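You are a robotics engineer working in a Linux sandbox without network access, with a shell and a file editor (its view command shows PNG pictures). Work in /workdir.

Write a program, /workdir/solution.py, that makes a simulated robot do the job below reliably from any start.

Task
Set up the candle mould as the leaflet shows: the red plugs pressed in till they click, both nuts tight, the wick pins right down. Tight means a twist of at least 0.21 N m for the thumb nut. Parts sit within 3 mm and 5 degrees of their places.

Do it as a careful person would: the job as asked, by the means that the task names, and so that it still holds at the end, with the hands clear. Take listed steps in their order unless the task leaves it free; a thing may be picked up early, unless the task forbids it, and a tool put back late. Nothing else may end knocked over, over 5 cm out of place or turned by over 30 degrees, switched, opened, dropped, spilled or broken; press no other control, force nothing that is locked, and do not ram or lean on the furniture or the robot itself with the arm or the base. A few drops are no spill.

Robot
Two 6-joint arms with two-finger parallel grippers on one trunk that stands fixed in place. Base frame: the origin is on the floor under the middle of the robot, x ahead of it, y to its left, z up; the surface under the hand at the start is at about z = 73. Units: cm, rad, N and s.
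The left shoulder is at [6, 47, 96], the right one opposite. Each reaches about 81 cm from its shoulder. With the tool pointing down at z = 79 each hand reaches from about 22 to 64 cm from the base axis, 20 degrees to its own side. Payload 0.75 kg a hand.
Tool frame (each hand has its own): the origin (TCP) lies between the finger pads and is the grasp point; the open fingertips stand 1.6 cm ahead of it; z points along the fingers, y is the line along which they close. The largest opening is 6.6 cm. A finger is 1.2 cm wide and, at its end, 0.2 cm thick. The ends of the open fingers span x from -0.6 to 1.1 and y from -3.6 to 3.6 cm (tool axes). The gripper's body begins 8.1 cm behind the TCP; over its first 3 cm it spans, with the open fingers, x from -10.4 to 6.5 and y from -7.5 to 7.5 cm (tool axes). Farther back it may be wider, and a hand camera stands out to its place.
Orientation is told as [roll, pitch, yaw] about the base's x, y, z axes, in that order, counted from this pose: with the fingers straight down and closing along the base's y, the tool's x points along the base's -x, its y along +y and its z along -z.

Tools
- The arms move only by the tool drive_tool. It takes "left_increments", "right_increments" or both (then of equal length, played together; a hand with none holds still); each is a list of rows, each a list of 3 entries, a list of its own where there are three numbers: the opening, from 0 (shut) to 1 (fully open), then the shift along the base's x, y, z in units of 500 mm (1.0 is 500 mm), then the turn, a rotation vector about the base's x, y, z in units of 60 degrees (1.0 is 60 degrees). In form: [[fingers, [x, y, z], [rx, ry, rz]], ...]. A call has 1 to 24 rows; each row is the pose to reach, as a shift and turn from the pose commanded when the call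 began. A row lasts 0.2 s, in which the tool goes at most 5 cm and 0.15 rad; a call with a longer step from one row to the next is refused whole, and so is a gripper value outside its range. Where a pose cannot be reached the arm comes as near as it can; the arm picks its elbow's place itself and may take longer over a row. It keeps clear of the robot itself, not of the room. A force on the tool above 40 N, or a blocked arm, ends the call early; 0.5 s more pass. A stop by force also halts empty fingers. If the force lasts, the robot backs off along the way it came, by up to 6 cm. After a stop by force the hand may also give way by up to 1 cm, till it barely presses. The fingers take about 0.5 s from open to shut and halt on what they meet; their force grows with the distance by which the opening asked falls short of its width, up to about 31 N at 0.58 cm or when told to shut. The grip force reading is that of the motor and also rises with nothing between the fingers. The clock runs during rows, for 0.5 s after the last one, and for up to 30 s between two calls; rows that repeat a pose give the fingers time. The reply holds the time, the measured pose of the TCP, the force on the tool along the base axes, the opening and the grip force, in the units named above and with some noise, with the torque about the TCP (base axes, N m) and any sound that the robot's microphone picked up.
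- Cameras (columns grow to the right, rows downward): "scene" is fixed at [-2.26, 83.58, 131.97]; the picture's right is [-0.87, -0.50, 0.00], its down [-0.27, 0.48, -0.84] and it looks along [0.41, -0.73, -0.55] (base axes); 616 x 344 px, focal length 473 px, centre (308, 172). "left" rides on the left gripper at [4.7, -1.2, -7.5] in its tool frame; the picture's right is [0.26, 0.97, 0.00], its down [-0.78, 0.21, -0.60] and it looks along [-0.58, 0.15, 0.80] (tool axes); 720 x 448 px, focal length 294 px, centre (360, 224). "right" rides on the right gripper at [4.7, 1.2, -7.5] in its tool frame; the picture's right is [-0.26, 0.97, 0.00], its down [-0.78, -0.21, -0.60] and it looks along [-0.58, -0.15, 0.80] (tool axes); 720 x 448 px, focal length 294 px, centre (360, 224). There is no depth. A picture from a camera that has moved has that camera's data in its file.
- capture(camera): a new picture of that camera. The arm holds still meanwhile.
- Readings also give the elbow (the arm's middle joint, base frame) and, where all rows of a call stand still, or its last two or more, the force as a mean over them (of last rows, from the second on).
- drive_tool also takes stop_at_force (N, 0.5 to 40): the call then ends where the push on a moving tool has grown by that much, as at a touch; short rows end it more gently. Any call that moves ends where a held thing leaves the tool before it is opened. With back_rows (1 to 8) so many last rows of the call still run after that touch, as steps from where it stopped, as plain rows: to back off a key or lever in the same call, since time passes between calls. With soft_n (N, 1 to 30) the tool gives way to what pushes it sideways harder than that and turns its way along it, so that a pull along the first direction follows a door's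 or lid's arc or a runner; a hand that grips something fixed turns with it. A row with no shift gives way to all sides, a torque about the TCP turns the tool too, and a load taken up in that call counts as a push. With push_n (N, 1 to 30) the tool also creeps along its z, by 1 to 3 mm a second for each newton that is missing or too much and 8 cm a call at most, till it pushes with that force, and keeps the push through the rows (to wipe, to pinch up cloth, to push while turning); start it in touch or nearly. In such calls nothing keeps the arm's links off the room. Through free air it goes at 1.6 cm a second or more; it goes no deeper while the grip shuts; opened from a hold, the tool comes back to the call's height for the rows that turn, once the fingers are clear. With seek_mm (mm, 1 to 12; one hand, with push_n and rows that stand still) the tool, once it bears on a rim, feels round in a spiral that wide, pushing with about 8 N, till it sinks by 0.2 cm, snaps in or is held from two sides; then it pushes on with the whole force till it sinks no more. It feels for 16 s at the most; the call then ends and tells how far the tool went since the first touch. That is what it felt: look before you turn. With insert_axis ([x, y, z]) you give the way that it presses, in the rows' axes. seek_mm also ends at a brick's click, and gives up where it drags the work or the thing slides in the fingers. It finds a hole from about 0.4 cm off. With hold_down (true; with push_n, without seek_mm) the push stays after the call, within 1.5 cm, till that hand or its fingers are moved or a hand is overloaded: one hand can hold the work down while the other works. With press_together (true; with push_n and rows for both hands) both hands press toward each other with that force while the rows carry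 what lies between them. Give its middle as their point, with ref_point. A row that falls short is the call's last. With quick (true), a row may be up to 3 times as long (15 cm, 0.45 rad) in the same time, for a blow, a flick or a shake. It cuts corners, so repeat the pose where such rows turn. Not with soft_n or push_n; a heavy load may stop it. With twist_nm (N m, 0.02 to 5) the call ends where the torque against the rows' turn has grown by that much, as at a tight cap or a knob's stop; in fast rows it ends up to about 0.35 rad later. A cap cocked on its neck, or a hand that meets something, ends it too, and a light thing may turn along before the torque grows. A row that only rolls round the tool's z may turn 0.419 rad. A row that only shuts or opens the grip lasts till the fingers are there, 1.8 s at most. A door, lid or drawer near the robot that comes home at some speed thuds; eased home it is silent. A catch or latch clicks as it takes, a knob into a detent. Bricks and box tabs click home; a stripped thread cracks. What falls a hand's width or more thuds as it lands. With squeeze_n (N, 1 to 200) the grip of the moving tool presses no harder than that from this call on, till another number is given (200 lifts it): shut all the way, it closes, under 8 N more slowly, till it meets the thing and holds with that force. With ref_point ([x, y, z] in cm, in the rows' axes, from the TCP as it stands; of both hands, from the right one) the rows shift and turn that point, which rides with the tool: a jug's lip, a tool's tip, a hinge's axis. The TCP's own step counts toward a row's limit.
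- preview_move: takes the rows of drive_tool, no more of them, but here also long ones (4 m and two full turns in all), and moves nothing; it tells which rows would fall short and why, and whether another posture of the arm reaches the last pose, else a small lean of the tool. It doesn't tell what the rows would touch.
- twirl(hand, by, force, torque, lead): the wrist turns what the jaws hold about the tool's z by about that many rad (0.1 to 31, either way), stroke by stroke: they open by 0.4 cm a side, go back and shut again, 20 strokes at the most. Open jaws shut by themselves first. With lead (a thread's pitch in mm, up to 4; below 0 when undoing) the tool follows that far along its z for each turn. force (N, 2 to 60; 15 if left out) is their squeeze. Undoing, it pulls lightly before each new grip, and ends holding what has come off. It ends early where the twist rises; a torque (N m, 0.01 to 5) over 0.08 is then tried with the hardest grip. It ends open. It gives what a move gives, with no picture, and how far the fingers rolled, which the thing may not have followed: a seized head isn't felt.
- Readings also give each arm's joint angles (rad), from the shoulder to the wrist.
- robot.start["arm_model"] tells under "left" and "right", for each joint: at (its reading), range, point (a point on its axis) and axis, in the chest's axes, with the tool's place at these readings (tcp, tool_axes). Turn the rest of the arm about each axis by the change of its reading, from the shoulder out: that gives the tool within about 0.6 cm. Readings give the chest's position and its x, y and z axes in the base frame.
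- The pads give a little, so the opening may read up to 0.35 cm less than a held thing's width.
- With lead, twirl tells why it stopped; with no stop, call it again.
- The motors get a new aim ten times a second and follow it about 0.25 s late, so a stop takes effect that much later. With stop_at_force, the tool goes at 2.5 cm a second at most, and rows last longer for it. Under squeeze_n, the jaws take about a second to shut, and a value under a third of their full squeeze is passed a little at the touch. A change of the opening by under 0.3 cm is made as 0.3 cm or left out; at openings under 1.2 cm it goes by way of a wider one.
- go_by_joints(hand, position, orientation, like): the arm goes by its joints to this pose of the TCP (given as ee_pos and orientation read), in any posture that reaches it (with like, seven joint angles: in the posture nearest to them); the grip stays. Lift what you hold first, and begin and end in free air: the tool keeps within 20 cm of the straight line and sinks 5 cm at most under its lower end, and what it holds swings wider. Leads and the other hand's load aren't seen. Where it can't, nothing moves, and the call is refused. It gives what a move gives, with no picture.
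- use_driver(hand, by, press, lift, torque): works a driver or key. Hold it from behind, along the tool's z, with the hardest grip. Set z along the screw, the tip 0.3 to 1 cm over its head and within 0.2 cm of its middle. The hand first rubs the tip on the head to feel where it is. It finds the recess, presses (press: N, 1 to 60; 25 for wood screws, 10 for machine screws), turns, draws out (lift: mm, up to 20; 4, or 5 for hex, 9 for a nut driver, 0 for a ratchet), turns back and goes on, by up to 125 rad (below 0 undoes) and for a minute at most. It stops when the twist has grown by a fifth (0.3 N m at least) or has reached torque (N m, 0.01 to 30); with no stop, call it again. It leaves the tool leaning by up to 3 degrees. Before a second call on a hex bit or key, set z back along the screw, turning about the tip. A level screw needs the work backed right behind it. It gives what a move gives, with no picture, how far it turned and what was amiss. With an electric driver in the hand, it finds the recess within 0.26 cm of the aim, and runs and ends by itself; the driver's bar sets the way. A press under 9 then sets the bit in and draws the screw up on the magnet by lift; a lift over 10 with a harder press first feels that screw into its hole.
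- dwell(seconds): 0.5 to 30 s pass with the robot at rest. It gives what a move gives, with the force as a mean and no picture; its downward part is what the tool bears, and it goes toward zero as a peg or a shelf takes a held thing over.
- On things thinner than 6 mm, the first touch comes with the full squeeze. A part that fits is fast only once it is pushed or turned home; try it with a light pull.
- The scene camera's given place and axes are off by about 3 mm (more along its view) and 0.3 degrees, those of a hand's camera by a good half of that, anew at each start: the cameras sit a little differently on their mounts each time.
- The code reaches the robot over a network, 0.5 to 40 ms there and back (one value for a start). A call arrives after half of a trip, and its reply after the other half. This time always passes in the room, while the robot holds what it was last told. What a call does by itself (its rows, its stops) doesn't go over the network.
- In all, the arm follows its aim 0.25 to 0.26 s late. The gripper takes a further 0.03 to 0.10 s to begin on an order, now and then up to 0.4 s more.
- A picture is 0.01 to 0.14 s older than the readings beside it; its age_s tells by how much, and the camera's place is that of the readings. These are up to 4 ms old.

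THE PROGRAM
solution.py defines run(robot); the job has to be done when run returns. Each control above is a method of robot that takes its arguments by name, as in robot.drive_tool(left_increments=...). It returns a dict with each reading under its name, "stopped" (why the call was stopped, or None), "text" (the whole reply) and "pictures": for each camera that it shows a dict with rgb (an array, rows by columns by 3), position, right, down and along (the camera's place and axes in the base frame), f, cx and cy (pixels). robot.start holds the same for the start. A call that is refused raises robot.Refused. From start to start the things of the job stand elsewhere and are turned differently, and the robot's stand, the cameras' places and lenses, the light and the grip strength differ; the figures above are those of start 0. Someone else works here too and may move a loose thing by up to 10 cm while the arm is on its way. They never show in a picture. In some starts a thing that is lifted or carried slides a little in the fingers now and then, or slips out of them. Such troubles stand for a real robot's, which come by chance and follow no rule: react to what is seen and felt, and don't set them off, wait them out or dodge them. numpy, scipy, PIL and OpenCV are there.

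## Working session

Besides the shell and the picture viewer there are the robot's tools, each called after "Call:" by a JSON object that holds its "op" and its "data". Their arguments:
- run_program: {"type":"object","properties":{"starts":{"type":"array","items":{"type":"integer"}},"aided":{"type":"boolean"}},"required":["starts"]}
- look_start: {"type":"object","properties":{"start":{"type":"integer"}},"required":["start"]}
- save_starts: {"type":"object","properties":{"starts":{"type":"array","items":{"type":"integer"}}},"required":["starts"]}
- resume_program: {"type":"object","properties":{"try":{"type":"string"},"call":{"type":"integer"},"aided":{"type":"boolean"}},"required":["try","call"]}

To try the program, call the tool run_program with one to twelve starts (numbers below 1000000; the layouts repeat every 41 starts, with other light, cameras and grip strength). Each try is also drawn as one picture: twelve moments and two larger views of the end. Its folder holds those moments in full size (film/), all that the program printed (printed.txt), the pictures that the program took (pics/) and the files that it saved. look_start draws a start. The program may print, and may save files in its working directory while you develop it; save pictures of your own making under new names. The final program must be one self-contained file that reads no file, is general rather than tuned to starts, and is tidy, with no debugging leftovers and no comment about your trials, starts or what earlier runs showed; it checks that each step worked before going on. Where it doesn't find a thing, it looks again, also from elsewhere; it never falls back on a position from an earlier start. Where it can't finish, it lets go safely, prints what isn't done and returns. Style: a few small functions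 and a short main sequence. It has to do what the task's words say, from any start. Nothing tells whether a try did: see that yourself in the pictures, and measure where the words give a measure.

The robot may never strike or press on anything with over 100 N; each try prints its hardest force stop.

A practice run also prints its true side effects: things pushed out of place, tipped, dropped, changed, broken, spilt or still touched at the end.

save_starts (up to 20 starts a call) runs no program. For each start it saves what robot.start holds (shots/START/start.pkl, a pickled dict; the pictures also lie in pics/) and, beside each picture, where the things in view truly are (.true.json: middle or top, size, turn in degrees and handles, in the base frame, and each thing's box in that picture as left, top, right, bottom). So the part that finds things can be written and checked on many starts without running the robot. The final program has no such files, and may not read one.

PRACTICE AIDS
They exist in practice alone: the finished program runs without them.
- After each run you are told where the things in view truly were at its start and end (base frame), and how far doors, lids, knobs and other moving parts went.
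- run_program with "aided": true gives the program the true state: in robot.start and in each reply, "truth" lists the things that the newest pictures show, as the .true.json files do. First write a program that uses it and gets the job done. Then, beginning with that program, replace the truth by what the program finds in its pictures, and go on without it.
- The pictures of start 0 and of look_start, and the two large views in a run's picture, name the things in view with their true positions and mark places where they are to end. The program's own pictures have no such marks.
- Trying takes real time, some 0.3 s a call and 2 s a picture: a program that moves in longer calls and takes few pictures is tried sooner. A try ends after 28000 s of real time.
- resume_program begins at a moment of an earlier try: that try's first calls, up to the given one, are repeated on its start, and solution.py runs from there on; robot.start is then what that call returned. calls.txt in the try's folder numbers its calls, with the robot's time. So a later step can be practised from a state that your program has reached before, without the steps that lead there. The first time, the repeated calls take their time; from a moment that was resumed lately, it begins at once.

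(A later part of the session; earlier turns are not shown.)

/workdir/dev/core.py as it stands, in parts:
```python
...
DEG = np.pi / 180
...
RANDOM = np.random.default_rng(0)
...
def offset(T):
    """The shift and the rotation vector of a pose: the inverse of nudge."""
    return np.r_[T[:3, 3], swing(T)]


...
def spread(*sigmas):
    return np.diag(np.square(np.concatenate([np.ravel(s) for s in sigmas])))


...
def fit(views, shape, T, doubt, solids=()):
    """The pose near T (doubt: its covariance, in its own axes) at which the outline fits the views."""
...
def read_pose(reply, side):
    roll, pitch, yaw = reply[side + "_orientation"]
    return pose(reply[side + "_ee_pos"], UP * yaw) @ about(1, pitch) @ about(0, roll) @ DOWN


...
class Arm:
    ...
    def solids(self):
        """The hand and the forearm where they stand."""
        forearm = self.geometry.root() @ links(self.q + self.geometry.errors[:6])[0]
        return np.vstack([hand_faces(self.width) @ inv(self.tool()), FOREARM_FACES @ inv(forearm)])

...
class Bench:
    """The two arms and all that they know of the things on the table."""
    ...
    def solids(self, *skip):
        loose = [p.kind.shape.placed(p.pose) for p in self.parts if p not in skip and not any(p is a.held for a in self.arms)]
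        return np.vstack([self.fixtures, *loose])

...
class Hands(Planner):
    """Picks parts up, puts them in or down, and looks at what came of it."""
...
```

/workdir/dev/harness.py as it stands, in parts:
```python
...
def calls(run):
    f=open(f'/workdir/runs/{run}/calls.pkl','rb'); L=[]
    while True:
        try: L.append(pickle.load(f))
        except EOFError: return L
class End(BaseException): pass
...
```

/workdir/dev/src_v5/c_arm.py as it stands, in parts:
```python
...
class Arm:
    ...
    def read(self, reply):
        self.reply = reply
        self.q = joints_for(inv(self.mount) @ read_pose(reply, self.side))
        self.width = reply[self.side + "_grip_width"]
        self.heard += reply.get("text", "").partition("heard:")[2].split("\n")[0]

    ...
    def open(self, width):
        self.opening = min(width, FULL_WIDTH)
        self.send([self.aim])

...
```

```bash
cd /workdir; cat dev/sol_full.py; cat dev/harness.py; cat dev/build.py; ls; ls runs 2>/dev/null | tail -30
```

```text
import os
for v in ('OMP_NUM_THREADS','OPENBLAS_NUM_THREADS'): os.environ[v]='1'
import sys; sys.path.insert(0,'/workdir/dev')
import core, traceback
from harness import *
cv2.setNumThreads(1)
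def run(robot):
    r=Rec(robot); so=sys.stdout; sys.stdout=open('log.txt','w',buffering=1)
    try: core.run(r)
    except Exception: traceback.print_exc(file=sys.stdout); raise
    finally:
        sys.stdout=so
        print(''.join(l for l in open('log.txt') if not l.startswith((' ','=','left','right','leaflet'))))
import pickle,cv2,time,numpy as np
np.set_printoptions(precision=2,suppress=True,linewidth=200)
def pack(r):
    r=dict(r)
    if r.get('pictures'): r['pictures']={k:dict(p,rgb=cv2.imencode('.png',p['rgb'],[cv2.IMWRITE_PNG_COMPRESSION,1])[1]) for k,p in r['pictures'].items()}
    return r
def unpack(r):
    r=dict(r)
    if r.get('pictures'): r['pictures']={k:dict(p,rgb=cv2.imdecode(p['rgb'],1)) for k,p in r['pictures'].items()}
    return r
import os,core
def now():
    open('tick','w').write('x'); return os.stat('tick').st_mtime
class Rec:
    """records all calls"""
    def __init__(s,robot,n=0):
        s.robot=robot; s.start=robot.start; s.Refused=robot.Refused; s.f=open('calls.pkl','wb'); s.n=n; s.t={}; s.last=now(); s.truth=s.start.get('truth')
        pickle.dump(('start',{},pack(s.start)),s.f)
    def nut(s,j,arm,nut,hold,tag,truth=False):
        P=arm.tool()@np.linalg.inv(hold.tool()); r=arm.reply; h=arm.side
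        print('     ',tag,r['time_s'],(P[:3,3]-(0,nut.pose[1,3],13.73)).round(2),round(core.heading(P)/core.DEG),'F',r[h+'_contact_force'],'T',r[h+'_ft_torque'],arm.width,r[h+'_finger_force'],'clicks',j.clicks(),sum(a.heard.count('pop') for a in j.arms),end=' ')
        if truth and s.truth:
            s.capture(camera=h); print([(t['centre'][2],t['yaw']) for t in s.truth if t['name']=='thumb nut' and t['centre'][2]>76],end='')
        print()
    def checkpoint(s,j,name,extra): j.extra=extra; save(j,name)
    def tell(s,j,arm,P,kind=None):
        kind=kind or arm.held.kind; name,h={'plug':('rubber plug',1.2),'tube':('mould tube',4.25),'pan':('pouring pan',.7),'bar':('wick bar',.6),'nut':('thumb nut',.75),'pin':('wick pin',6.5)}[kind.name]
        a=j.arms[0]; o=(a.mount[:3,3]-a.geometry.root()[:3,3]); o=np.array([round((o[0]-.2)/5)*5+.2,round(o[1]/5)*5,73])
        c=core.apply(P,(0,0,h)); t=[x for x in s.truth if x['name']==name]
        if not t: return
        x=min(t,key=lambda x:np.linalg.norm(np.array(x['centre'])-o-c)); print('         true-est',((np.array(x['centre'])-o-c)*10).round(1),x['yaw'],x['tilt'])
    def __getattr__(s,name):
        def call(**k):
            t=now(); a=s.t.setdefault('cpu',[0,0]); a[1]+=t-s.last; r=getattr(s.robot,name)(**k); s.n+=1; a=s.t.setdefault(name,[0,0]); a[0]+=1; s.last=now(); a[1]+=s.last-t
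            if r.get('truth'): s.truth=r['truth']
            pickle.dump((name,k,pack(r)),s.f); s.f.flush(); return r
        return call
def calls(run):
    f=open(f'/workdir/runs/{run}/calls.pkl','rb'); L=[]
    while True:
        try: L.append(pickle.load(f))
        except EOFError: return L
class End(BaseException): pass
class Replay:
    class Refused(Exception): pass
    def __init__(s,run,n=0):
        s.L=calls(run); s.start=unpack(s.L[0][2]); s.n=n; s.k=0; s.truth=None
    def __getattr__(s,name):
        def call(**k):
            s.k+=1; s.n+=1
            if s.k>=len(s.L) or s.L[s.k][0]!=name: raise End(f'{s.k} {name}')
            r=unpack(s.L[s.k][2]); s.truth=r.get('truth') or s.truth; return r
        return call
import io,core
NAMES=['PLUGS','TUBES','PANS','BARS','NUTS','PINS']
class P(pickle.Pickler):
    def persistent_id(s,o):
        if isinstance(o,(Rec,Replay)): return 'robot'
        if isinstance(o,core.Kind): return NAMES[core.KINDS.index(o)]
def save(job,name):
    P(open(f'state_{name}.pkl','wb')).dump((job,job.robot.n)); print('== checkpoint',name,'call',job.robot.n,'t',max(a.reply['time_s'] for a in job.arms),{k:(v[0],round(v[1])) for k,v in job.robot.t.items()})
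def restore(run,name,robot):
    class U(pickle.Unpickler):
        def persistent_load(s,i): return robot if i=='robot' else getattr(core,i)
    job,n=U(open(f'/workdir/runs/{run}/state_{name}.pkl','rb')).load(); robot.n=n; return job
def extra(r): return [l for l in r['text'].split('\n') if not l.startswith(('left_','right_','time','chest'))]
class Dropper(Rec):
    """lets the held part fall in the middle of a move, to practise the recovery"""
    row=None
    def drive_tool(s,**k):
        call=Rec.__getattr__(s,'drive_tool'); key=[x for x in k if x.endswith('increments')][0]; rows=k[key]
        if s.row is None or rows[0][0]>0 or 'squeeze_n' in k: return call(**k)
        if len(rows)<=s.row+1: s.row=max(0,s.row-len(rows)); return call(**k)
        call(**{key:[[1.0*(i>=s.row),*r[1:]] for i,r in enumerate(rows[:s.row+4])]}); s.row=None
        r=call(**{key:[[0,[0,0,0],[0,0,0]]]}); r['stopped']='dropped on purpose'; return r
import re
src=open('/workdir/dev/core.py').read()
out='\n'.join(l for l in src.split('\n') if not l.endswith('#D'))
out=re.sub(r'\n\n\n+(    )',r'\n\n\1',out); out=re.sub(r'\n{4,}','\n\n\n',out)
open('/workdir/dev/final.py','w').write(out); compile(out,'final','exec'); print(len(out.split('\n')),'lines')
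dev
mont.py
pics
runs
shots
solution.py
src
start0
stats.py
v
026_start44
026_start47
026_start59
026_start7
026_start74
026_start75
027_start0
027_start1
027_start10
027_start12
027_start14
027_start16
027_start19
027_start2
027_start26
027_start6
027_start7
027_start9
028_start11
028_start13
028_start15
028_start17
028_start20
028_start21
028_start23
028_start29
028_start32
028_start37
028_start4
028_start8
```

```bash
cd /workdir; for s in 4 11 15 20 21 29; do echo "=== $s"; grep -v "^Traceback\|^  File\|^    \^\|^    [a-z_.]*(" runs/028_start$s/log.txt | tail -n 22 | cut -c1-220; done
```

```text
=== 4
    ~~~~~~~~~~^^^^^^^^^^^^^^^^^^^^^^^^^^^
    ~~~~~~~~~~~^^^^^^^^^^^^^^^^^^^^^^^^^^^^^^^^^^^^^^^^^^^^^
    ~~~~~~~~~~^^^^^^
    ~~~~~~~~~^^^^^^^^^^^^^^^^^^^^^^^^^^^^^
    raise Stopped(why)
core.Stopped: stopped in row 5 (left hand): the held thing left the tool; the commanded pose is now the measured one

During handling of the above exception, another exception occurred:

    try: core.run(r)
         ~~~~~~~~^^^
    ~~~~~~~~^^^^^^
    ~~~~~~~~~~~~~~~^^
    ~~~~~~~~~^^^^^^^
    ~~~~~~~~~~~~^^^^^^^
    ~~~~~~~~~~~~~~^^^^^^
    ~~~~~~~~~~~^^^^^^
    if self.review(views, lost, 0.68):
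       ~~~~~~~~~~~^^^^^^^^^^^^^^^^^^^
    last_seen = [lost.pose] * (kind is lost.kind and abs(apply(lost.pose, kind.skin)[:, 2].min()) < 0.4)
                ~~~~~~~~~~~~^~~~~~~~~~~~~~~~~~~~~~~~~~~~~~~~~~~~~~~~~~~~~~~~~~~~~~~~~~~~~~~~~~~~~~~~~~~~
TypeError: can't multiply sequence by non-int of type 'numpy.bool'
=== 11
       settle [0.6]
    width 2.99 11.5 off [ 0.12 -0.12  0.08]
Trying again, since the fingers got no good hold of a plug.
    ~~~~~~~~~^^^^^^^
    raise Trouble(f"the fingers got no good hold of a {kind.name}")
core.Trouble: the fingers got no good hold of a plug

During handling of the above exception, another exception occurred:

    try: core.run(r)
         ~~~~~~~~^^^
    ~~~~~~~~^^^^^^
    ~~~~~~~~~^^^^^^^^^
    ~~~~~~~~~^^^^^^^
    ~~~~~~~~~~~~^^^^^^^
    ~~~~~~~~~~~~~~^^^^^^
    ~~~~~~~~~~~^^^^^^
    if self.review(views, lost, 0.68):
       ~~~~~~~~~~~^^^^^^^^^^^^^^^^^^^
    last_seen = [lost.pose] * (kind is lost.kind and abs(apply(lost.pose, kind.skin)[:, 2].min()) < 0.4)
                ~~~~~~~~~~~~^~~~~~~~~~~~~~~~~~~~~~~~~~~~~~~~~~~~~~~~~~~~~~~~~~~~~~~~~~~~~~~~~~~~~~~~~~~~
TypeError: can't multiply sequence by non-int of type 'numpy.bool'
=== 15
    ~~~~~~~~~~^^^^^^^^
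    ~~~~~~~~~~^^^^^^^^^^^^^^^^^^^^^^^^^^^^^^^^^^^^^^^^^^^^^^^^^^^^^^^^^^^^^^^^^
    ~~~~~~~~~~~^^^^^^^^^^^^^^^^^^^^^
    ~~~~~~~~~^^^^^^^^^^^^^^^^^^^^^^^^^^^^^
    raise Stopped(why)
core.Stopped: stopped in row 8 (left hand): the held thing left the tool; the commanded pose is now the measured one

During handling of the above exception, another exception occurred:

    try: core.run(r)
         ~~~~~~~~^^^
    ~~~~~~~~^^^^^^
    ~~~~~~~~~^^^^^^^^^
    ~~~~~~~~~^^^^^^^
    ~~~~~~~~~~~~^^^^^^^
    ~~~~~~~~~~~~~~^^^^^^
    ~~~~~~~~~~~^^^^^^
    if self.review(views, lost, 0.68):
       ~~~~~~~~~~~^^^^^^^^^^^^^^^^^^^
    last_seen = [lost.pose] * (kind is lost.kind and abs(apply(lost.pose, kind.skin)[:, 2].min()) < 0.4)
                ~~~~~~~~~~~~^~~~~~~~~~~~~~~~~~~~~~~~~~~~~~~~~~~~~~~~~~~~~~~~~~~~~~~~~~~~~~~~~~~~~~~~~~~~
TypeError: can't multiply sequence by non-int of type 'numpy.bool'
=== 20
Trying again, since a plug is not where it was.
    ~~~~~~~~~^^^^^^^
    part.pose = self.locate(arm, part, carry.start)
                ~~~~~~~~~~~^^^^^^^^^^^^^^^^^^^^^^^^
    raise Lost(f"a {kind.name} is not where it was")
core.Lost: a plug is not where it was

During handling of the above exception, another exception occurred:

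    try: core.run(r)
         ~~~~~~~~^^^
    ~~~~~~~~^^^^^^
    ~~~~~~~~~^^^^^^^^^
    ~~~~~~~~~^^^^^^^
    ~~~~~~~~~~~~^^^^^^^
    ~~~~~~~~~~~~~~^^^^^^
    ~~~~~~~~~~~^^^^^^
    if self.review(views, lost, 0.68):
       ~~~~~~~~~~~^^^^^^^^^^^^^^^^^^^
    last_seen = [lost.pose] * (kind is lost.kind and abs(apply(lost.pose, kind.skin)[:, 2].min()) < 0.4)
                ~~~~~~~~~~~~^~~~~~~~~~~~~~~~~~~~~~~~~~~~~~~~~~~~~~~~~~~~~~~~~~~~~~~~~~~~~~~~~~~~~~~~~~~~
TypeError: can't multiply sequence by non-int of type 'numpy.bool'
=== 21
       settle [0.7]
    width 3.06 12.5 off [-0.01  0.01 -0.01]
Trying again, since the fingers got no good hold of a plug.
    ~~~~~~~~~^^^^^^^
    raise Trouble(f"the fingers got no good hold of a {kind.name}")
core.Trouble: the fingers got no good hold of a plug

During handling of the above exception, another exception occurred:

    try: core.run(r)
         ~~~~~~~~^^^
    ~~~~~~~~^^^^^^
    ~~~~~~~~~^^^^^^^^^
    ~~~~~~~~~^^^^^^^
    ~~~~~~~~~~~~^^^^^^^
    ~~~~~~~~~~~~~~^^^^^^
    ~~~~~~~~~~~^^^^^^
    if self.review(views, lost, 0.68):
       ~~~~~~~~~~~^^^^^^^^^^^^^^^^^^^
    last_seen = [lost.pose] * (kind is lost.kind and abs(apply(lost.pose, kind.skin)[:, 2].min()) < 0.4)
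                ~~~~~~~~~~~~^~~~~~~~~~~~~~~~~~~~~~~~~~~~~~~~~~~~~~~~~~~~~~~~~~~~~~~~~~~~~~~~~~~~~~~~~~~~
TypeError: can't multiply sequence by non-int of type 'numpy.bool'
=== 29
Trying again, since a bar is not where it was.
    ~~~~~~~~~^^^^^^^
    part.pose = self.locate(arm, part, carry.start)
                ~~~~~~~~~~~^^^^^^^^^^^^^^^^^^^^^^^^
    raise Lost(f"a {kind.name} is not where it was")
core.Lost: a bar is not where it was

During handling of the above exception, another exception occurred:

    try: core.run(r)
         ~~~~~~~~^^^
    ~~~~~~~~^^^^^^
    ~~~~~~~~~~~~~~~^^
    ~~~~~~~~~^^^^^^^
    ~~~~~~~~~~~~^^^^^^^
    ~~~~~~~~~~~~~~^^^^^^
    ~~~~~~~~~~~^^^^^^
    if self.review(views, lost, 0.68):
       ~~~~~~~~~~~^^^^^^^^^^^^^^^^^^^
    last_seen = [lost.pose] * (kind is lost.kind and abs(apply(lost.pose, kind.skin)[:, 2].min()) < 0.4)
                ~~~~~~~~~~~~^~~~~~~~~~~~~~~~~~~~~~~~~~~~~~~~~~~~~~~~~~~~~~~~~~~~~~~~~~~~~~~~~~~~~~~~~~~~
TypeError: can't multiply sequence by non-int of type 'numpy.bool'
```

```bash
cd /workdir; cat dev/ed.py dev/lg.py dev/lj.py dev/pic.py; for s in 4 11 21; do echo "=== $s"; sed '/^Traceback/,$d' runs/028_start$s/log.txt | tail -n 16 | cut -c1-220; done
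```

```text
def sub(f,a,b,n=1):
    s=open(f).read(); assert s.count(a)>=1,(f,a); assert n==0 or s.count(a)==n,(f,a,s.count(a)); open(f,'w').write(s.replace(a,b))
def between(f,a,b,new):
    s=open(f).read(); assert s.count(a)==1,(f,a,s.count(a)); i=s.index(a); k=s.index(b,i); open(f,'w').write(s[:i]+new+s[k:])
A,B,C,D,P,J=['/workdir/src/'+n+'.py' for n in('a_geo','b_see','c_arm','d_bench','e_plan','f_job')]
import sys
from harness import *
L=calls(sys.argv[1]); a=int(sys.argv[2]) if len(sys.argv)>2 else 1; b=int(sys.argv[3]) if len(sys.argv)>3 else 10**6
for n,(name,k,r) in list(enumerate(L))[a:b]:
    if name=='capture': print(n,name,k); continue
    s='left' if 'left_increments' in k or k.get('hand')=='left' else 'right'
    rows=k.get(s+'_increments')
    print(n,name[:5],s[0],r['time_s'],len(rows) if rows else '',(np.array(rows[-1][1])*50).round(2) if rows else '',r[s+'_ee_pos'],r[s+'_orientation'],r.get(s+'_mean force',r[s+'_contact_force']),r[s+'_grip_width'],r[s+'_finger_force'],{a:b for a,b in k.items() if 'incr' not in a},[e for e in extra(r) if 'joints allow' not in e])
import sys
from harness import *
L=calls(sys.argv[1]); a=int(sys.argv[2]); b=int(sys.argv[3])
for n,(name,k,r) in list(enumerate(L))[a:b]:
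    if name=='capture': print(n,name,k); continue
    s='left' if 'left_increments' in k or k.get('hand')=='left' else 'right'
    rows=k.get(s+'_increments')
    print(n,name[:5],s[0],r['time_s'],len(rows) if rows else '',r[s+'_ee_pos'],np.array(r[s+'_joint angles']),r.get(s+'_mean force',r[s+'_contact_force']),r[s+'_grip_width'],[e[:90] for e in extra(r) if 'joints allow' not in e])
import sys
from harness import *
# usage: pic.py out run:call[:x0,y0,x1,y1] ...
out=sys.argv[1]; ims=[]; cache={}
for a in sys.argv[2:]:
    p=a.split(':'); L=cache.get(p[0]) or cache.setdefault(p[0],calls(p[0]))
    n=int(p[1])
    while not L[n][2].get('pictures'): n+=1
    r=unpack(L[n][2]); im=list(r['pictures'].values())[0]['rgb']
    if len(p)>2: x0,y0,x1,y1=map(int,p[2].split(',')); im=im[y0:y1,x0:x1]
    s=640/im.shape[1]; im=cv2.resize(im,None,fx=s,fy=s,interpolation=cv2.INTER_CUBIC)
    cv2.putText(im,f'{p[0]}:{n}',(5,18),0,.6,(255,255,0),2); ims.append(im)
h=max(i.shape[0] for i in ims); ims=[np.pad(i,((0,h-i.shape[0]),(0,640-i.shape[1]),(0,0))) for i in ims]
c=2 if len(ims)<=4 else 3
ims+= [0*ims[0]]*(-len(ims)%c)
cv2.imwrite(f'/workdir/v/{out}.png',np.vstack([np.hstack(ims[i:i+c]) for i in range(0,len(ims),c)])[...,::-1])
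=== 4
  found pin [  8.01 -26.2    0.54] [ 0.   -0.02  1.  ] 0.75 281
== checkpoint explored call 56 t 92.9 {'cpu': (0, 7), 'go_by_joints': (2, 2), 'drive_tool': (28, 85), 'capture': (26, 35)}
  pick tube [ 5.5 -4.1 -0. ] left tilt 35 0 hd -43 to [-13.3 -15.7   0. ] hd -73 cost 0.4 t 52.6 call 56
    located [0.04 0.03 0.01] 0.81 85 others []
       settle [0.7]
    width 3.33 33.3 off [ 0.19 -0.14  0.23]
    in hand [-1.6  1.4  0.4] [ 0.6  0.5 -0. ] [0.41, 0.56] 79 base [(0.9, 28)] [0.1 0.2 0.3] 
         true-est [ 2.6  1.3 -0.1] 113.0 2
       settle [0.8]
    check tube [-0.3  0.5  0.1] [0.  0.1 0. ] 0.76 0.76 91 error 0.01         true-est [ 0.6  0.8 -0.5] 113.0 0
  pick tube [  6.5 -12.    0.1] left tilt 66 0 hd -59 to [-19.3 -17.7   0. ] hd -79 cost 3.2 t 143.3 call 71
    located [-0.03  0.   -0.07] 0.56 79 others []
       settle [0.9]
    width 3.3 32.7 off [0.51 0.07 0.2 ]
    STOP ["left joints allow a turn about the tool's z of: [1.222, -4.887]", 'heard: thud', 'stopped in row 5 (left hand): the held thing left the tool; the commanded pose is now the measured one']
Trying again, since stopped in row 5 (left hand): the held thing left the tool; the commanded pose is now the measured one.
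=== 11
  pick plug [ 4.8 16.4  0. ] left tilt 28 0 hd -71 to [ 0.  -7.5  1.2] hd -54 cost 0.7 t 52.4 call 56
    located [0.02 0.   0.02] 0.8 65 others []
       settle [0.3]
    width 2.46 11.3 off [ 0.22 -0.18  0.12]
    in hand [0.1 0.2 0.8] [-0.2  0.4 -0. ] [0.78, 0.8] 49 base [(0.8, 47)] [ 0.1 -0.2 -0.1] 
         true-est [ 1.3  0.8 -1. ] -41.0 0
       settle [1.1, 1.8, 2.2, 2.2, 1.0]
      probe [-0.02  0.02  1.41] [ 0.1  0.2 -0.1] [-3.2, 4.4, 0.9] 2.76 0
      down [ 0.   -0.02  1.43] [ 0.1  0.1 -0.1] [0.4, -0.8, -0.2] 2.76 0
      22 [ 0.03 -0.02  1.22] [0.1 0.3 0. ] [-0.3, 2.2, 25.3] 2.78 1
    check plug [-0.3 -0.1  0.2] [ 0.   0.2 -0. ] 0.75 0.78 50 error 0.03         true-est [0. 0. 0.] -41.0 0
  pick plug [-18.4  27.3   0. ] left tilt 20 0 hd -103 to [ 0.  -2.5  1.2] hd -52 cost 0.9 t 159.9 call 77
    located [0.04 0.01 0.01] 0.75 69 others [('tube', 50, 0.52, 47)]
       settle [0.6]
    width 2.99 11.5 off [ 0.12 -0.12  0.08]
Trying again, since the fingers got no good hold of a plug.
=== 21
    located [0.02 0.01 0.  ] 0.75 70 others []
       settle [1.2]
    width 2.46 11.2 off [ 0.25 -0.1   0.16]
    in hand [0.5 0.3 1. ] [ 0.2  0.4 -0. ] [0.79, 0.83] 50 base [(0.72, 41)] [ 0.  -0.1 -0.1] 
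         true-est [-0.3  0.7 -0.4] -8.0 1
       settle [1.3, 2.5, 1.0]
      probe [ 0.02 -0.04  1.36] [ 0.2  0.1 -0.2] [-1.4, 2.0, 3.4] 2.76 1
      down [ 0.01 -0.04  1.37] [ 0.2  0.1 -0.2] [1.0, -0.1, 2.1] 2.76 1
      22 [ 0.05 -0.03  1.25] [ 0.4 -0.  -0.3] [0.9, -1.4, 21.0] 2.76 1
      26 [ 0.02 -0.03  1.12] [ 0.3  0.2 -0.2] [0.2, -1.6, 25.8] 2.76 2
    check plug [-0.3 -0.2  0.4] [ 0.1  0.2 -0. ] 0.76 0.8 53 error 0.05         true-est [0. 0. 0.] -8.0 0
  pick plug [-17.6  26.2   0. ] left tilt 10 0 hd -44 to [0.  2.5 1.2] hd -49 cost 0.4 t 194.7 call 95
    located [ 0.01 -0.03 -0.01] 0.81 75 others []
       settle [0.7]
    width 3.06 12.5 off [-0.01  0.01 -0.01]
Trying again, since the fingers got no good hold of a plug.
```

```bash
cd /workdir; python - <<'E'
import re,glob
# plug grips: width and outcome over runs 025..028
for f in sorted(glob.glob('runs/02[5-8]*/log.txt')):
    L=open(f).read().split('\n'); out=[]; cur=None
    for l in L:
        m=re.match(r'  pick (\w+) \[(.*?)\] (\w+) tilt (-?\d+)',l)
        if m: cur=(m[1],m[3][0],int(m[4]))
        m=re.match(r'    width ([\d.]+) ([\d.]+) off \[(.*)\]',l)
        if m and cur and cur[0]=='plug': out.append(f"{cur[1]}{cur[2]}:{m[1]}/{m[2]}({m[3].split()[2]})")
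    print(f.split('/')[1],' '.join(out))
E
```

```text
025_start0 l20:3.1/11.4(0.2) l10:3.12/14.3(0.08) l0:3.29/11.7(-0.01) l28:2.49/12.6(0.12)
025_start12 l10:2.58/10.4(0.15) r35:2.58/11.1(0.3) l10:3.02/10.8(0.12) r35:2.44/12.3(0.23) l0:3.0/9.1(0.1) r28:2.46/11.7(0.25) l42:2.58/10.2(0.23)
025_start18 r35:2.44/12.6(0.27) l35:2.55/14.1(0.26) l42:2.55/12.7(0.23) l35:2.55/12.9(0.19)
025_start28 l42:2.42/11.4(0.13) l28:2.56/10.7(0.19) l20:2.52/10.6(0.15) r35:2.52/10.9(0.25)
025_start3 l35:2.59/9.6(0.27) l20:3.05/12.0(0.12)
025_start33 r28:2.54/11.6(0.28) l42:2.84/12.3(0.24)
025_start34 l20:2.62/10.0(0.14) l20:2.99/9.1(0.19) l0:3.37/12.2(0.02) l10:2.55/11.7(0.15) l-30:2.97/10.9(0.27)
025_start39 l42:2.55/11.0(0.23) l28:2.46/12.1(0.23) l42:2.49/11.0(0.24) l35:2.99/9.9(0.2)
025_start5 l42:2.89/10.9(0.17) r42:2.43/12.3(0.26) l28:2.66/9.5(0.27) l42:2.55/11.6(0.17) l42:2.91/11.5(0.2)
025_start6 r35:2.46/11.2(0.28) r28:2.44/11.4(0.23) r0:3.17/11.2(-0.01)
026_start10 l35:2.56/12.8(0.13) l28:2.52/11.9(0.15) l10:2.52/12.8(-0.01) l35:2.52/13.6(0.27)
026_start14 r42:2.42/12.8(0.36) r28:2.76/14.5(0.13) l42:2.55/13.0(0.34) l42:2.48/12.0(0.26) l42:2.42/12.6(0.31)
026_start16 r28:2.48/10.3(0.24) r0:2.58/12.2(-0.16) r28:2.53/11.0(0.25) r42:2.44/12.7(0.22)
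026_start26 l20:0.0/11.9(0.14) l28:2.55/10.1(0.21) l0:2.62/11.3(-0.07) l0:2.58/11.0(-0.14) l-30:2.55/11.6(0.21)
026_start31 r42:2.58/9.6(0.32) r20:2.52/10.0(0.21) r42:2.48/11.8(0.31) l0:2.48/11.6(-0.03) r28:2.52/11.5(0.26)
026_start36 l28:2.4/12.5(0.21) l20:2.5/13.4(0.14) l10:2.5/12.5(0.05) l35:2.53/12.9(0.07)
026_start44 l35:2.53/10.8(0.24) l20:2.53/10.7(0.1) l35:2.58/10.8(0.23) l42:2.48/11.3(0.22)
026_start47 r35:2.51/10.6(0.18) r35:2.47/11.6(0.23) r0:2.59/10.7(-0.12) l42:2.52/9.1(0.23)
026_start59 r42:2.43/11.6(0.37) l35:2.5/10.9(0.13) l42:2.54/9.5(0.23) l42:2.5/11.0(0.33)
026_start7 l28:2.44/12.3(0.14) l20:2.5/11.1(0.11) l10:2.54/10.3(0.02) l42:2.52/11.4(0.16)
026_start74 r28:2.49/10.5(0.17) l42:2.45/13.0(0.24) l42:2.45/10.9(0.24) l42:2.45/11.5(0.21)
026_start75 l20:2.5/11.3(0.04) l20:2.54/10.2(0.18) l0:2.57/10.7(-0.07) l-30:2.81/10.5(0.23) l-15:2.54/12.0(0.15)
027_start0 l10:2.51/13.8(-0.01) l28:2.39/13.4(0.21) l0:2.55/12.4(-0.07) l-125:3.38/11.5(-0.6) l140:3.44/13.2(-0.56) l140:3.48/13.8(-0.56)
027_start1 l42:2.45/11.4(0.22) r42:2.57/11.0(0.37) r28:2.39/12.0(0.12) l-125:3.55/10.2(-0.49) l-130:3.53/9.9(-0.57) l135:3.55/10.0(-0.54) l-125:3.4/12.2(-0.48) l135:3.56/8.9(-0.56)
027_start10 l28:2.52/12.1(0.16) l10:2.48/12.1(-0.04) l35:2.52/9.8(0.22) l135:3.6/10.3(-0.51) l135:3.53/12.2(-0.6)
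027_start12 l42:2.52/10.6(0.16) l20:2.44/11.6(0.09) l20:2.55/11.6(0.15) l135:3.44/11.5(-0.51) l135:3.58/10.7(-0.52) l140:3.56/9.3(-0.59) l-125:0.53/14.8(-0.38)
027_start14 l42:2.55/11.6(0.19) l10:2.59/8.9(0.) l10:2.48/12.2(0.11) l-130:3.53/11.1(-0.5) r-130:3.39/13.6(-0.57) l135:3.36/13.1(-0.58) l-135:3.57/13.2(-0.59) r140:3.43/13.0(-0.52)
027_start16 r0:2.58/11.0(-0.15) r42:2.46/10.6(0.11) r28:2.46/12.2(0.23) l135:3.45/9.1(-0.51) l135:3.45/12.6(-0.55) r-135:3.45/10.6(-0.53) r-130:3.52/9.3(-0.57) r-125:3.5/9.7(-0.54)
027_start19 l20:2.42/12.6(0.17) l0:2.53/10.5(-0.06) l35:2.5/10.4(0.19) l150:3.51/11.6(-0.63) l150:3.54/8.8(-0.5) l135:3.46/11.2(-0.59) r-125:3.4/11.6(-0.44)
027_start2 r20:2.44/11.4(0.1) l42:2.44/11.1(0.16) l42:2.52/10.6(0.18) l-135:3.48/11.2(-0.54) l135:3.55/9.3(-0.54) l135:3.44/9.0(-0.99) r-130:3.59/10.2(-0.58)
027_start26 l20:2.51/11.2(0.19) l-30:2.55/10.0(0.27) l0:2.6/12.2(-0.08) l-130:3.59/8.0(-0.63)
027_start6 r28:2.5/10.4(0.22) r0:2.56/12.4(-0.06) l20:2.48/11.1(0.16) l-130:3.51/11.2(-0.47) l-135:3.53/10.6(-0.56) r-130:3.49/11.5(-0.6) l-130:3.49/10.2(-0.6)
027_start7 l10:2.56/11.1(0.11) l28:2.48/11.8(0.2) l10:2.52/11.4(0.01) l140:3.51/10.5(-0.54) l135:3.46/12.0(-0.55) r-130:3.38/12.5(-0.52) r-130:3.53/9.0(-0.5)
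027_start9 l10:2.52/12.3(-0.03) l0:2.49/12.6(-0.13) l135:3.57/12.1(-0.52) l135:3.45/14.0(-0.67)
028_start11 l28:2.46/11.3(0.12) l20:2.99/11.5(0.08)
028_start13 l28:2.46/12.6(0.16) l20:2.46/11.8(0.13) l10:2.55/11.8(0.07) l35:2.58/11.8(0.17)
028_start15 l28:2.44/11.4(0.13)
028_start17 r42:2.57/10.9(0.29) r28:2.57/11.0(0.22) l42:2.46/11.6(0.2) l42:2.5/10.0(0.13)
028_start20 l20:2.52/11.5(0.15)
028_start21 l28:2.48/13.0(0.18) l20:2.46/11.2(0.16) l10:3.06/12.5(-0.01)
028_start23 l28:2.54/11.7(0.09) l20:2.46/10.7(0.11) l10:2.46/11.6(0.03) l35:2.5/10.1(0.24)
028_start29 
028_start32 l28:2.54/11.4(0.14) l20:2.44/10.8(0.06) l10:2.43/11.5(0.03) l42:2.57/11.0(0.19)
028_start37 l28:2.48/11.5(0.28) l20:2.48/11.3(0.14) l10:2.56/9.3(0.07) l28:2.48/11.1(0.19)
028_start4 
028_start8 l28:2.55/10.4(0.17) l20:2.48/11.8(0.19) l10:2.55/11.3(0.01) l35:2.55/11.4(0.3)
```

```bash
cd /workdir/dev; python lg.py 028_start21 95 108 | cut -c1-250; python lg.py 028_start11 77 90 | cut -c1-250; ls ../runs/028_start21 ../runs/028_start21/film
```

```text
95 capture {'camera': 'left'}
96 drive l 200.2 22 [-15.78  25.61   6.26] [28.86, 24.23, 90.53] [-0.061, -0.215, -0.722] [1.5, -1.6, -0.5] 3.56 0.1 {} []
97 drive l 202.1 7 [-1.64  2.29 -9.82] [27.19, 26.52, 81.32] [-0.042, -0.197, -0.703] [0.5, -0.1, 0.5] 3.56 0.1 {} []
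98 capture {'camera': 'left'}
99 drive l 204.5 8 [ 1.07 -0.77 -4.15] [27.92, 26.23, 77.04] [-0.028, -0.194, -0.698] [-0.4, 1.0, 0.7] 3.56 0.1 {} []
100 drive l 206.8 9 [-0.55  0.37 -0.95] [27.94, 26.29, 76.23] [-0.028, -0.199, -0.691] [0.4, 0.2, 2.5] 3.56 0.3 {} []
101 drive l 208.1 1 [0. 0. 0.] [27.92, 26.24, 76.23] [-0.024, -0.202, -0.7] [0.1, -0.09, 5.82] 3.06 12.5 {'squeeze_n': 14} []
102 drive l 209.4 3 [0. 0. 0.] [27.81, 26.28, 76.19] [-0.025, -0.197, -0.7] [-0.07, 0.02, 2.11] 3.63 1.0 {} []
103 drive l 211.5 8 [-0.53  0.28  5.28] [26.98, 26.68, 81.02] [-0.038, -0.194, -0.703] [0.5, -0.7, -1.0] 3.63 1.1 {} []
104 drive l 215.0 14 [ 1.72  3.15 18.07] [28.68, 29.73, 98.75] [-0.021, -0.063, -1.614] [-0.8, -0.4, -1.6] 3.63 0.9 {} []
105 drive l 215.9 1 [0. 0. 0.] [28.7, 29.72, 98.8] [-0.019, -0.065, -1.614] [0.08, -0.42, -1.34] 6.6 0.0 {} ['heard: thud']
106 capture {'camera': 'left'}
107 drive l 218.6 10 [-3.9  -0.28 -0.27] [25.29, 29.37, 98.99] [-0.066, -0.028, -0.742] [0.6, -0.5, 0.7] 6.6 0.1 {} ['heard: thud, thud, thud']
77 capture {'camera': 'left'}
78 drive l 165.9 22 [-9.1  27.93 11.86] [35.03, 21.86, 95.69] [0.028, -0.291, -1.625] [1.8, -0.7, 0.3] 3.59 0.0 {} []
79 drive l 169.0 13 [ -7.93   7.01 -15.5 ] [27.07, 28.91, 81.1] [0.008, -0.344, -1.839] [0.7, 0.5, 0.2] 3.59 0.0 {} []
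80 capture {'camera': 'left'}
81 drive l 171.4 8 [-0.14 -2.04 -3.92] [26.7, 27.3, 76.79] [0.002, -0.339, -1.829] [-0.2, 1.7, 1.7] 3.59 0.0 {} []
82 drive l 174.2 11 [-0.01 -0.   -0.71] [26.62, 27.25, 76.19] [-0.002, -0.342, -1.824] [-0.9, 1.7, 2.4] 3.59 0.5 {} []
83 drive l 175.1 1 [0. 0. 0.] [26.74, 27.18, 76.16] [0.004, -0.342, -1.827] [-1.19, 1.8, 2.76] 2.99 11.5 {'squeeze_n': 14} []
84 drive l 177.2 3 [0. 0. 0.] [26.69, 27.02, 76.2] [0.007, -0.347, -1.838] [-0.38, 0.47, 1.49] 3.63 0.2 {} []
85 drive l 179.6 9 [0.73 1.58 5.06] [27.15, 28.69, 80.84] [0.005, -0.342, -1.84] [0.1, 0.0, -2.2] 3.63 0.1 {} []
86 drive l 182.8 13 [ 0.75  2.44 18.34] [28.12, 31.12, 98.89] [-0.002, 0.014, -1.653] [0.0, 0.3, -1.4] 3.63 0.0 {} []
87 drive l 183.8 1 [0. 0. 0.] [28.12, 31.21, 98.95] [-0.002, 0.017, -1.655] [-0.49, 1.01, -1.21] 6.6 0.1 {} []
88 capture {'camera': 'left'}
89 drive l 186.5 10 [-3.52 -0.02 -0.31] [25.04, 30.86, 99.12] [0.012, 0.005, -0.778] [0.9, -0.9, 0.8] 6.6 0.2 {} []
../runs/028_start21:
calls.pkl
calls.txt
film
film.png
log.txt
pics
printed.txt
solution.py
state_explored.pkl
tick

../runs/028_start21/film:
00_0s.png
01_14s.png
02_28s.png
03_48s.png
04_64s.png
05_77s.png
06_90s.png
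07_132s.png
08_147s.png
09_178s.png
10_200s.png
11_222s.png
```

```bash
cd /workdir/dev; cat > t30.py <<'E'
import os
for v in ('OMP_NUM_THREADS','OPENBLAS_NUM_THREADS'): os.environ[v]='1'
import sys,io,copy,contextlib
import core
from harness import *
from core import *
out=sys.stdout
class R(Replay):
    def checkpoint(s,j,name,e):
        if name=='tube': raise End('done')
    def tell(s,*a): print()
    def nut(s,*a): pass
old=Hands.locate; oreg=Hands.regard; olook=Bench.look; last={}
def look(self,arm):
    v=olook(self,arm); last['v']=v; return v
Bench.look=look
def locate(self,arm,part,T):
    P=old(self,arm,part,T); st=core.RANDOM.bit_generator.state
    f=fit([last['v']],part.kind.shape,P,spread([.3,.3,.3],[.1*DEG]*2,.01),[self.solids(part)])
    C=inv(f.weight+inv(spread([.3,.3,.3],[.1*DEG]*2,.01)))
    core.RANDOM.bit_generator.state=st
    last['s']=f"{part.kind.name} {arm.side[0]} {P[:2,3].round(0)} free-z {(offset(inv(P)@f.pose)[:3]*10).round(1)} sd {np.sqrt(C[2,2])*10:.1f} z0 {P[2,3]*10:.1f}"; last['P']=P
    print(last['s'],file=out); last['new']=True
    return P
def regard(self,arm,h=()):
    g=arm.grip.copy(); oreg(self,arm,h)
    if last.pop('new',0): print('          in hand',(offset(inv(g)@arm.grip)[:3]*10).round(1),file=out)
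Hands.locate=locate; Hands.regard=regard
for run in sys.argv[1:]:
    print(run,file=out); core.RANDOM=np.random.default_rng(0)
    try:
        with contextlib.redirect_stdout(io.StringIO()): core.run(R(run))
    except (End,TypeError) as e: print('end',e,file=out)
E
(python t30.py 028_start21 028_start11 028_start13 028_start8 > /tmp/a.txt 2>&1 &  python t30.py 028_start17 028_start23 028_start32 028_start37 > /tmp/b.txt 2>&1; wait); cat /tmp/a.txt /tmp/b.txt
```

```text
028_start21
plug l [-10.  14.] free-z [-0.2 -0.   0.3] sd 0.6 z0 0.5
          in hand [0.9 0.2 0.6]
plug l [-17.  19.] free-z [-0.1 -0.   0.3] sd 0.6 z0 0.2
          in hand [0.5 0.3 1. ]
plug l [-18.  26.] free-z [ 0.   0.  -0.1] sd 0.6 z0 0.1
end can't multiply sequence by non-int of type 'numpy.bool'
028_start11
plug l [ 5. 16.] free-z [-0.5 -0.1  0.7] sd 0.6 z0 0.4
          in hand [0.1 0.2 0.8]
plug l [-18.  27.] free-z [-0.1 -0.   0.1] sd 0.6 z0 0.4
end can't multiply sequence by non-int of type 'numpy.bool'
028_start13
plug l [-9. 25.] free-z [-0.3 -0.1  0.5] sd 0.6 z0 0.1
          in hand [1.2 0.3 0.6]
plug l [ 4. 28.] free-z [-0.2 -0.   0.4] sd 0.5 z0 -0.0
          in hand [0.9 0.4 0.5]
plug l [-19.  29.] free-z [ 0.   0.  -0.1] sd 0.5 z0 -0.1
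          in hand [0.1 0.2 0.3]
plug l [-20.  19.] free-z [-0.5 -0.1  0.6] sd 0.5 z0 0.1
          in hand [ 0.6  0.2 -0.3]
tube r [ -2. -25.] free-z [-0.1  0.   0.1] sd 0.3 z0 0.5
          in hand [ 1.1 -0.1 -0.1]
tube r [-13. -28.] free-z [ 0.1 -0.  -0.1] sd 0.3 z0 0.6
          in hand [0.3 0.1 0.1]
tube r [ 12. -38.] free-z [-0.2  0.   0.3] sd 0.3 z0 0.8
          in hand [ 0.3 -0.3  0.4]
tube r [-12. -41.] free-z [ 0.  0. -0.] sd 0.4 z0 0.8
          in hand [ 0.  -0.3  0.2]
end done
028_start8
nut l [5. 6.] free-z [ 0.1  0.  -0.1] sd 0.8 z0 0.3
          in hand [ 0.8  0.  -0.1]
tube r [ 6. -3.] free-z [ 0.3 -0.1 -0.3] sd 0.4 z0 -0.2
          in hand [-0.2 -0.2 -0.1]
plug l [ 5. 22.] free-z [ 0.1  0.  -0.1] sd 0.5 z0 0.0
          in hand [1.6 0.2 0.6]
plug l [-14.  19.] free-z [ 0.  0. -0.] sd 0.6 z0 0.4
          in hand [ 1.4  0.3 -0. ]
plug l [-15.  29.] free-z [ 0.2  0.1 -0.6] sd 0.5 z0 0.4
          in hand [-0.4  0.3 -0.4]
plug l [-21.  20.] free-z [-0.1 -0.   0.1] sd 0.5 z0 0.6
          in hand [-0.3  0.2 -0.5]
tube r [  1. -26.] free-z [ 0.7  0.  -0.4] sd 0.3 z0 -0.0
          in hand [ 1.5 -0.1 -0.7]
tube l [-17.  15.] free-z [-0.   0.   0.1] sd 0.4 z0 0.1
          in hand [-0.7 -0.   0.5]
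tube r [-10. -28.] free-z [ 0.3 -0.1 -0.6] sd 0.4 z0 -0.3
          in hand [ 1.1  0.1 -0.2]
tube r [ -3. -33.] free-z [ 0.1  0.  -0.3] sd 0.4 z0 -0.5
          in hand [-0.4 -0.2 -0.1]
end done
028_start17
bar r [-10.  -1.] free-z [ 0.   0.  -0.1] sd 0.4 z0 0.3
          in hand [0.3 0.1 0.2]
plug r [-5. 18.] free-z [-0.  0.  0.] sd 0.4 z0 0.1
          in hand [ 0.9 -0.3  0.7]
plug r [-16.  18.] free-z [ 0.2 -0.  -0.3] sd 0.5 z0 0.3
          in hand [ 0.8 -0.3 -0. ]
plug l [-18.  27.] free-z [-0.3 -0.   0.3] sd 0.4 z0 0.6
          in hand [1.  0.  0.4]
plug l [-10.  29.] free-z [ 0.5  0.1 -0.5] sd 0.4 z0 0.1
          in hand [ 2.4  0.1 -0.4]
tube r [ -6. -26.] free-z [ 0.1  0.  -0. ] sd 0.3 z0 0.2
          in hand [ 0.  -0.5  0. ]
tube r [ 6. -7.] free-z [ 0.1  0.  -0.1] sd 0.4 z0 0.2
          in hand [ 0.1 -0.2  0.1]
tube r [-19. -25.] free-z [ 0.1  0.  -0.1] sd 0.3 z0 0.3
          in hand [ 0.4 -0.4  0.2]
tube r [ -2. -40.] free-z [0. 0. 0.] sd 0.4 z0 0.4
          in hand [-0.4 -0.4 -0.3]
end done
028_start23
plug l [-1. 21.] free-z [-0.5 -0.1  0.8] sd 0.5 z0 0.3
          in hand [0.6 0.2 0.1]
plug l [-15.  18.] free-z [ 0.2  0.  -0.4] sd 0.5 z0 0.4
          in hand [ 1.3  0.4 -0.1]
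plug l [-4. 29.] free-z [ 0.2  0.  -0.5] sd 0.5 z0 0.1
          in hand [ 0.2  0.4 -0.2]
plug l [-11.  30.] free-z [-0.1 -0.   0.2] sd 0.5 z0 0.3
          in hand [1.7 0.1 0.1]
tube r [-12. -20.] free-z [ 0.2  0.  -0.1] sd 0.3 z0 0.5
          in hand [ 0.7 -0.5  0.4]
tube r [ -2. -27.] free-z [-0.1  0.   0.2] sd 0.3 z0 0.6
          in hand [-0.3 -0.5  0.3]
tube r [-15. -35.] free-z [ 0.1 -0.  -0.1] sd 0.4 z0 0.7
          in hand [ 0.2 -1.   0.5]
tube r [ -4. -37.] free-z [ 0.  -0.  -0.1] sd 0.4 z0 0.5
          in hand [-0.6 -0.2  0.4]
end done
028_start32
nut l [6. 2.] free-z [ 0.4  0.  -0.4] sd 0.5 z0 0.2
          in hand [0.2 0.1 0.2]
plug l [-1. 21.] free-z [-0.7 -0.1  1. ] sd 0.5 z0 0.4
          in hand [0.1 0.2 0. ]
plug l [-16.  28.] free-z [ 0.3  0.  -0.6] sd 0.5 z0 0.5
          in hand [0.8 0.3 0.6]
plug l [-19.  21.] free-z [ 0.1  0.  -0.4] sd 0.5 z0 0.4
          in hand [-0.2  0.2  0.1]
plug l [-6. 29.] free-z [ 0.2  0.  -0.2] sd 0.4 z0 0.3
          in hand [ 1.5 -0.1  0.3]
tube r [ -9. -20.] free-z [ 0.2 -0.  -0.1] sd 0.3 z0 0.2
          in hand [-0.2 -0.4  0.5]
tube r [ -2. -24.] free-z [-0.2  0.   0.2] sd 0.3 z0 0.6
          in hand [ 0.2 -0.7  0.3]
tube r [-16. -23.] free-z [0. 0. 0.] sd 0.3 z0 0.5
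          in hand [-0.4 -0.4  0.5]
tube r [  7. -37.] free-z [-0.1  0.   0.3] sd 0.4 z0 0.3
          in hand [-0.1  0.2  0.7]
end done
028_start37
bar r [-9. -2.] free-z [ 0.   0.6 -0.6] sd 0.5 z0 -0.0
          in hand [0.2 0.2 0.5]
plug l [-11.  17.] free-z [-0.7 -0.1  1.1] sd 0.5 z0 0.4
          in hand [-0.2  0.1  1. ]
plug l [-8. 26.] free-z [-0.3 -0.1  0.6] sd 0.5 z0 0.4
          in hand [1.3 0.3 0.7]
plug l [-18.  17.] free-z [-0. -0.  0.] sd 0.5 z0 0.1
          in hand [0.2 0.3 0.5]
plug l [-19.  29.] free-z [-0.3 -0.1  0.4] sd 0.5 z0 0.8
          in hand [ 0.4  0.2 -0.2]
tube r [-12. -31.] free-z [ 0.1 -0.  -0. ] sd 0.2 z0 0.3
          in hand [-0.2  0.3  0.5]
tube r [  3. -25.] free-z [-0.1  0.   0. ] sd 0.3 z0 0.4
          in hand [-0.7 -0.2 -0. ]
tube r [-14. -39.] free-z [-0.1  0.   0.2] sd 0.3 z0 0.2
          in hand [ 0.8 -1.1  0.7]
tube r [ 18. -27.] free-z [ 0.  0. -0.] sd 0.3 z0 -0.3
          in hand [ 1.2 -0.2  0.2]
end done
```

```bash
cd /workdir/dev; cat > t31.py <<'E'
import sys,glob,re
from harness import *
import core
rows=[]
for d in sorted(glob.glob('/workdir/runs/02[678]*')):
    run=d.split('/')[-1]
    try: L=calls(run)
    except Exception as e: print(run,e); continue
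    for n,(name,k,r) in enumerate(L):
        if k.get('squeeze_n')==14:
            s='left' if 'left_increments' in k else 'right'; p=L[n-1][2]; pp=L[n-2][2]
            if p[s+'_grip_width']>3.8: continue
            T=core.read_pose(p,s); tilt=np.degrees(np.arccos(-T[2,2]))
            rows.append((p[s+'_finger_force'],run,n,s[0],round(tilt),p[s+'_grip_width'],r[s+'_grip_width'],p[s+'_contact_force'][2],r.get(s+'_mean force',r[s+'_contact_force'])[2],np.round(p[s+'_ee_pos']),round(r[s+'_ee_pos'][2]-p[s+'_ee_pos'][2],2)))
for r in sorted(rows,key=lambda r:-r[6])[:22]: print(r)
print(len(rows),np.unique([r[0] for r in rows],return_counts=True))
print([r for r in rows if r[0]>0.2 or r[6]<1])
L=calls('028_start11')
for n in (80,88): print([t for t in L[n][2]['truth'] if t['name']=='rubber plug' and t['centre'][0]<30 and t['centre'][1]>24])
E
python t31.py; python pic.py a 028_start21:98:200,150,520,448 028_start11:80:200,150,520,448 028_start21:106 028_start11:88
```

```text
(0.3, '028_start21', 101, 'l', 12, 3.56, 3.06, 2.5, 5.82, array([28., 26., 76.]), 0.0)
(0.5, '028_start11', 83, 'l', 20, 3.59, 2.99, 2.4, 2.76, array([27., 27., 76.]), -0.03)
(0.0, '026_start75', 115, 'l', 30, 3.63, 2.81, 1.7, 4.12, array([25., 33., 76.]), 0.03)
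(0.1, '026_start14', 104, 'r', 32, 3.5, 2.76, 1.1, 1.93, array([ 50., -11.,  79.]), -0.05)
(0.0, '026_start26', 114, 'l', 1, 3.63, 2.62, 3.4, 3.84, array([25., 27., 76.]), 0.0)
(0.0, '027_start26', 111, 'l', 1, 3.61, 2.6, 1.4, 5.18, array([26., 32., 76.]), -0.02)
(0.0, '026_start47', 97, 'r', 4, 3.65, 2.59, 0.9, 3.14, array([26.,  6., 76.]), -0.06)
(0.1, '027_start14', 81, 'l', 9, 3.64, 2.59, 1.3, 2.64, array([44., 24., 76.]), -0.02)
(0.1, '026_start16', 78, 'r', 1, 3.59, 2.58, 2.7, 3.38, array([34., -0., 76.]), -0.01)
(0.0, '026_start26', 134, 'l', 0, 3.63, 2.58, 1.7, 5.01, array([24., 22., 76.]), -0.05)
(0.0, '026_start31', 65, 'r', 42, 3.6, 2.58, 1.5, 1.2, array([37., 17., 76.]), 0.12)
(0.0, '026_start44', 122, 'l', 34, 3.63, 2.58, 0.6, 1.06, array([21., 15., 76.]), -0.04)
(0.0, '027_start16', 61, 'r', 1, 3.61, 2.58, 0.2, 4.29, array([34., -0., 76.]), -0.14)
(0.1, '028_start13', 119, 'l', 33, 3.61, 2.58, 1.2, 1.6, array([25., 19., 76.]), -0.04)
(0.1, '026_start75', 96, 'l', 1, 3.59, 2.57, 1.3, 2.13, array([33., 32., 76.]), -0.06)
(0.1, '027_start1', 83, 'r', 42, 3.6, 2.57, 1.5, 1.54, array([35., 18., 76.]), 0.06)
(0.1, '028_start17', 77, 'r', 42, 3.59, 2.57, 2.2, 0.95, array([45., 12., 76.]), 0.01)
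(0.2, '028_start17', 95, 'r', 29, 3.63, 2.57, 1.7, 0.67, array([34., 12., 76.]), 0.01)
(0.1, '028_start32', 146, 'l', 44, 3.58, 2.57, 1.9, 1.51, array([39., 29., 77.]), -0.03)
(0.1, '026_start10', 60, 'l', 35, 3.6, 2.56, 0.4, 1.13, array([39., 13., 76.]), 0.02)
(0.1, '027_start6', 82, 'r', 4, 3.59, 2.56, 3.4, 5.39, array([26.,  6., 76.]), -0.07)
(0.1, '027_start7', 59, 'l', 11, 3.59, 2.56, 0.7, 1.59, array([33., 14., 76.]), -0.03)
118 (array([0. , 0.1, 0.2, 0.3, 0.5, 0.6]), array([67, 44,  4,  1,  1,  1]))
[(0.0, '026_start26', 81, 'l', 20, 3.61, 0.0, 0.6, 0.92, array([33., 23., 76.]), 0.03), (0.6, '026_start26', 153, 'l', 31, 3.59, 2.55, 2.7, 3.52, array([26., 32., 76.]), 0.02), (0.5, '028_start11', 83, 'l', 20, 3.59, 2.99, 2.4, 2.76, array([27., 27., 76.]), -0.03), (0.3, '028_start21', 101, 'l', 12, 3.56, 3.06, 2.5, 5.82, array([28., 26., 76.]), 0.0)]
[{'name': 'rubber plug', 'centre': [26.8, 27.3, 74.2], 'size': [4.0, 4.0, 2.4], 'yaw': 90.0, 'tilt': 0, 'foot_top_z': [73.0, 75.4]}]
[{'name': 'rubber plug', 'centre': [26.7, 26.9, 74.2], 'size': [4.0, 4.0, 2.4], 'yaw': 100.0, 'tilt': 0, 'foot_top_z': [73.0, 75.4]}]
```

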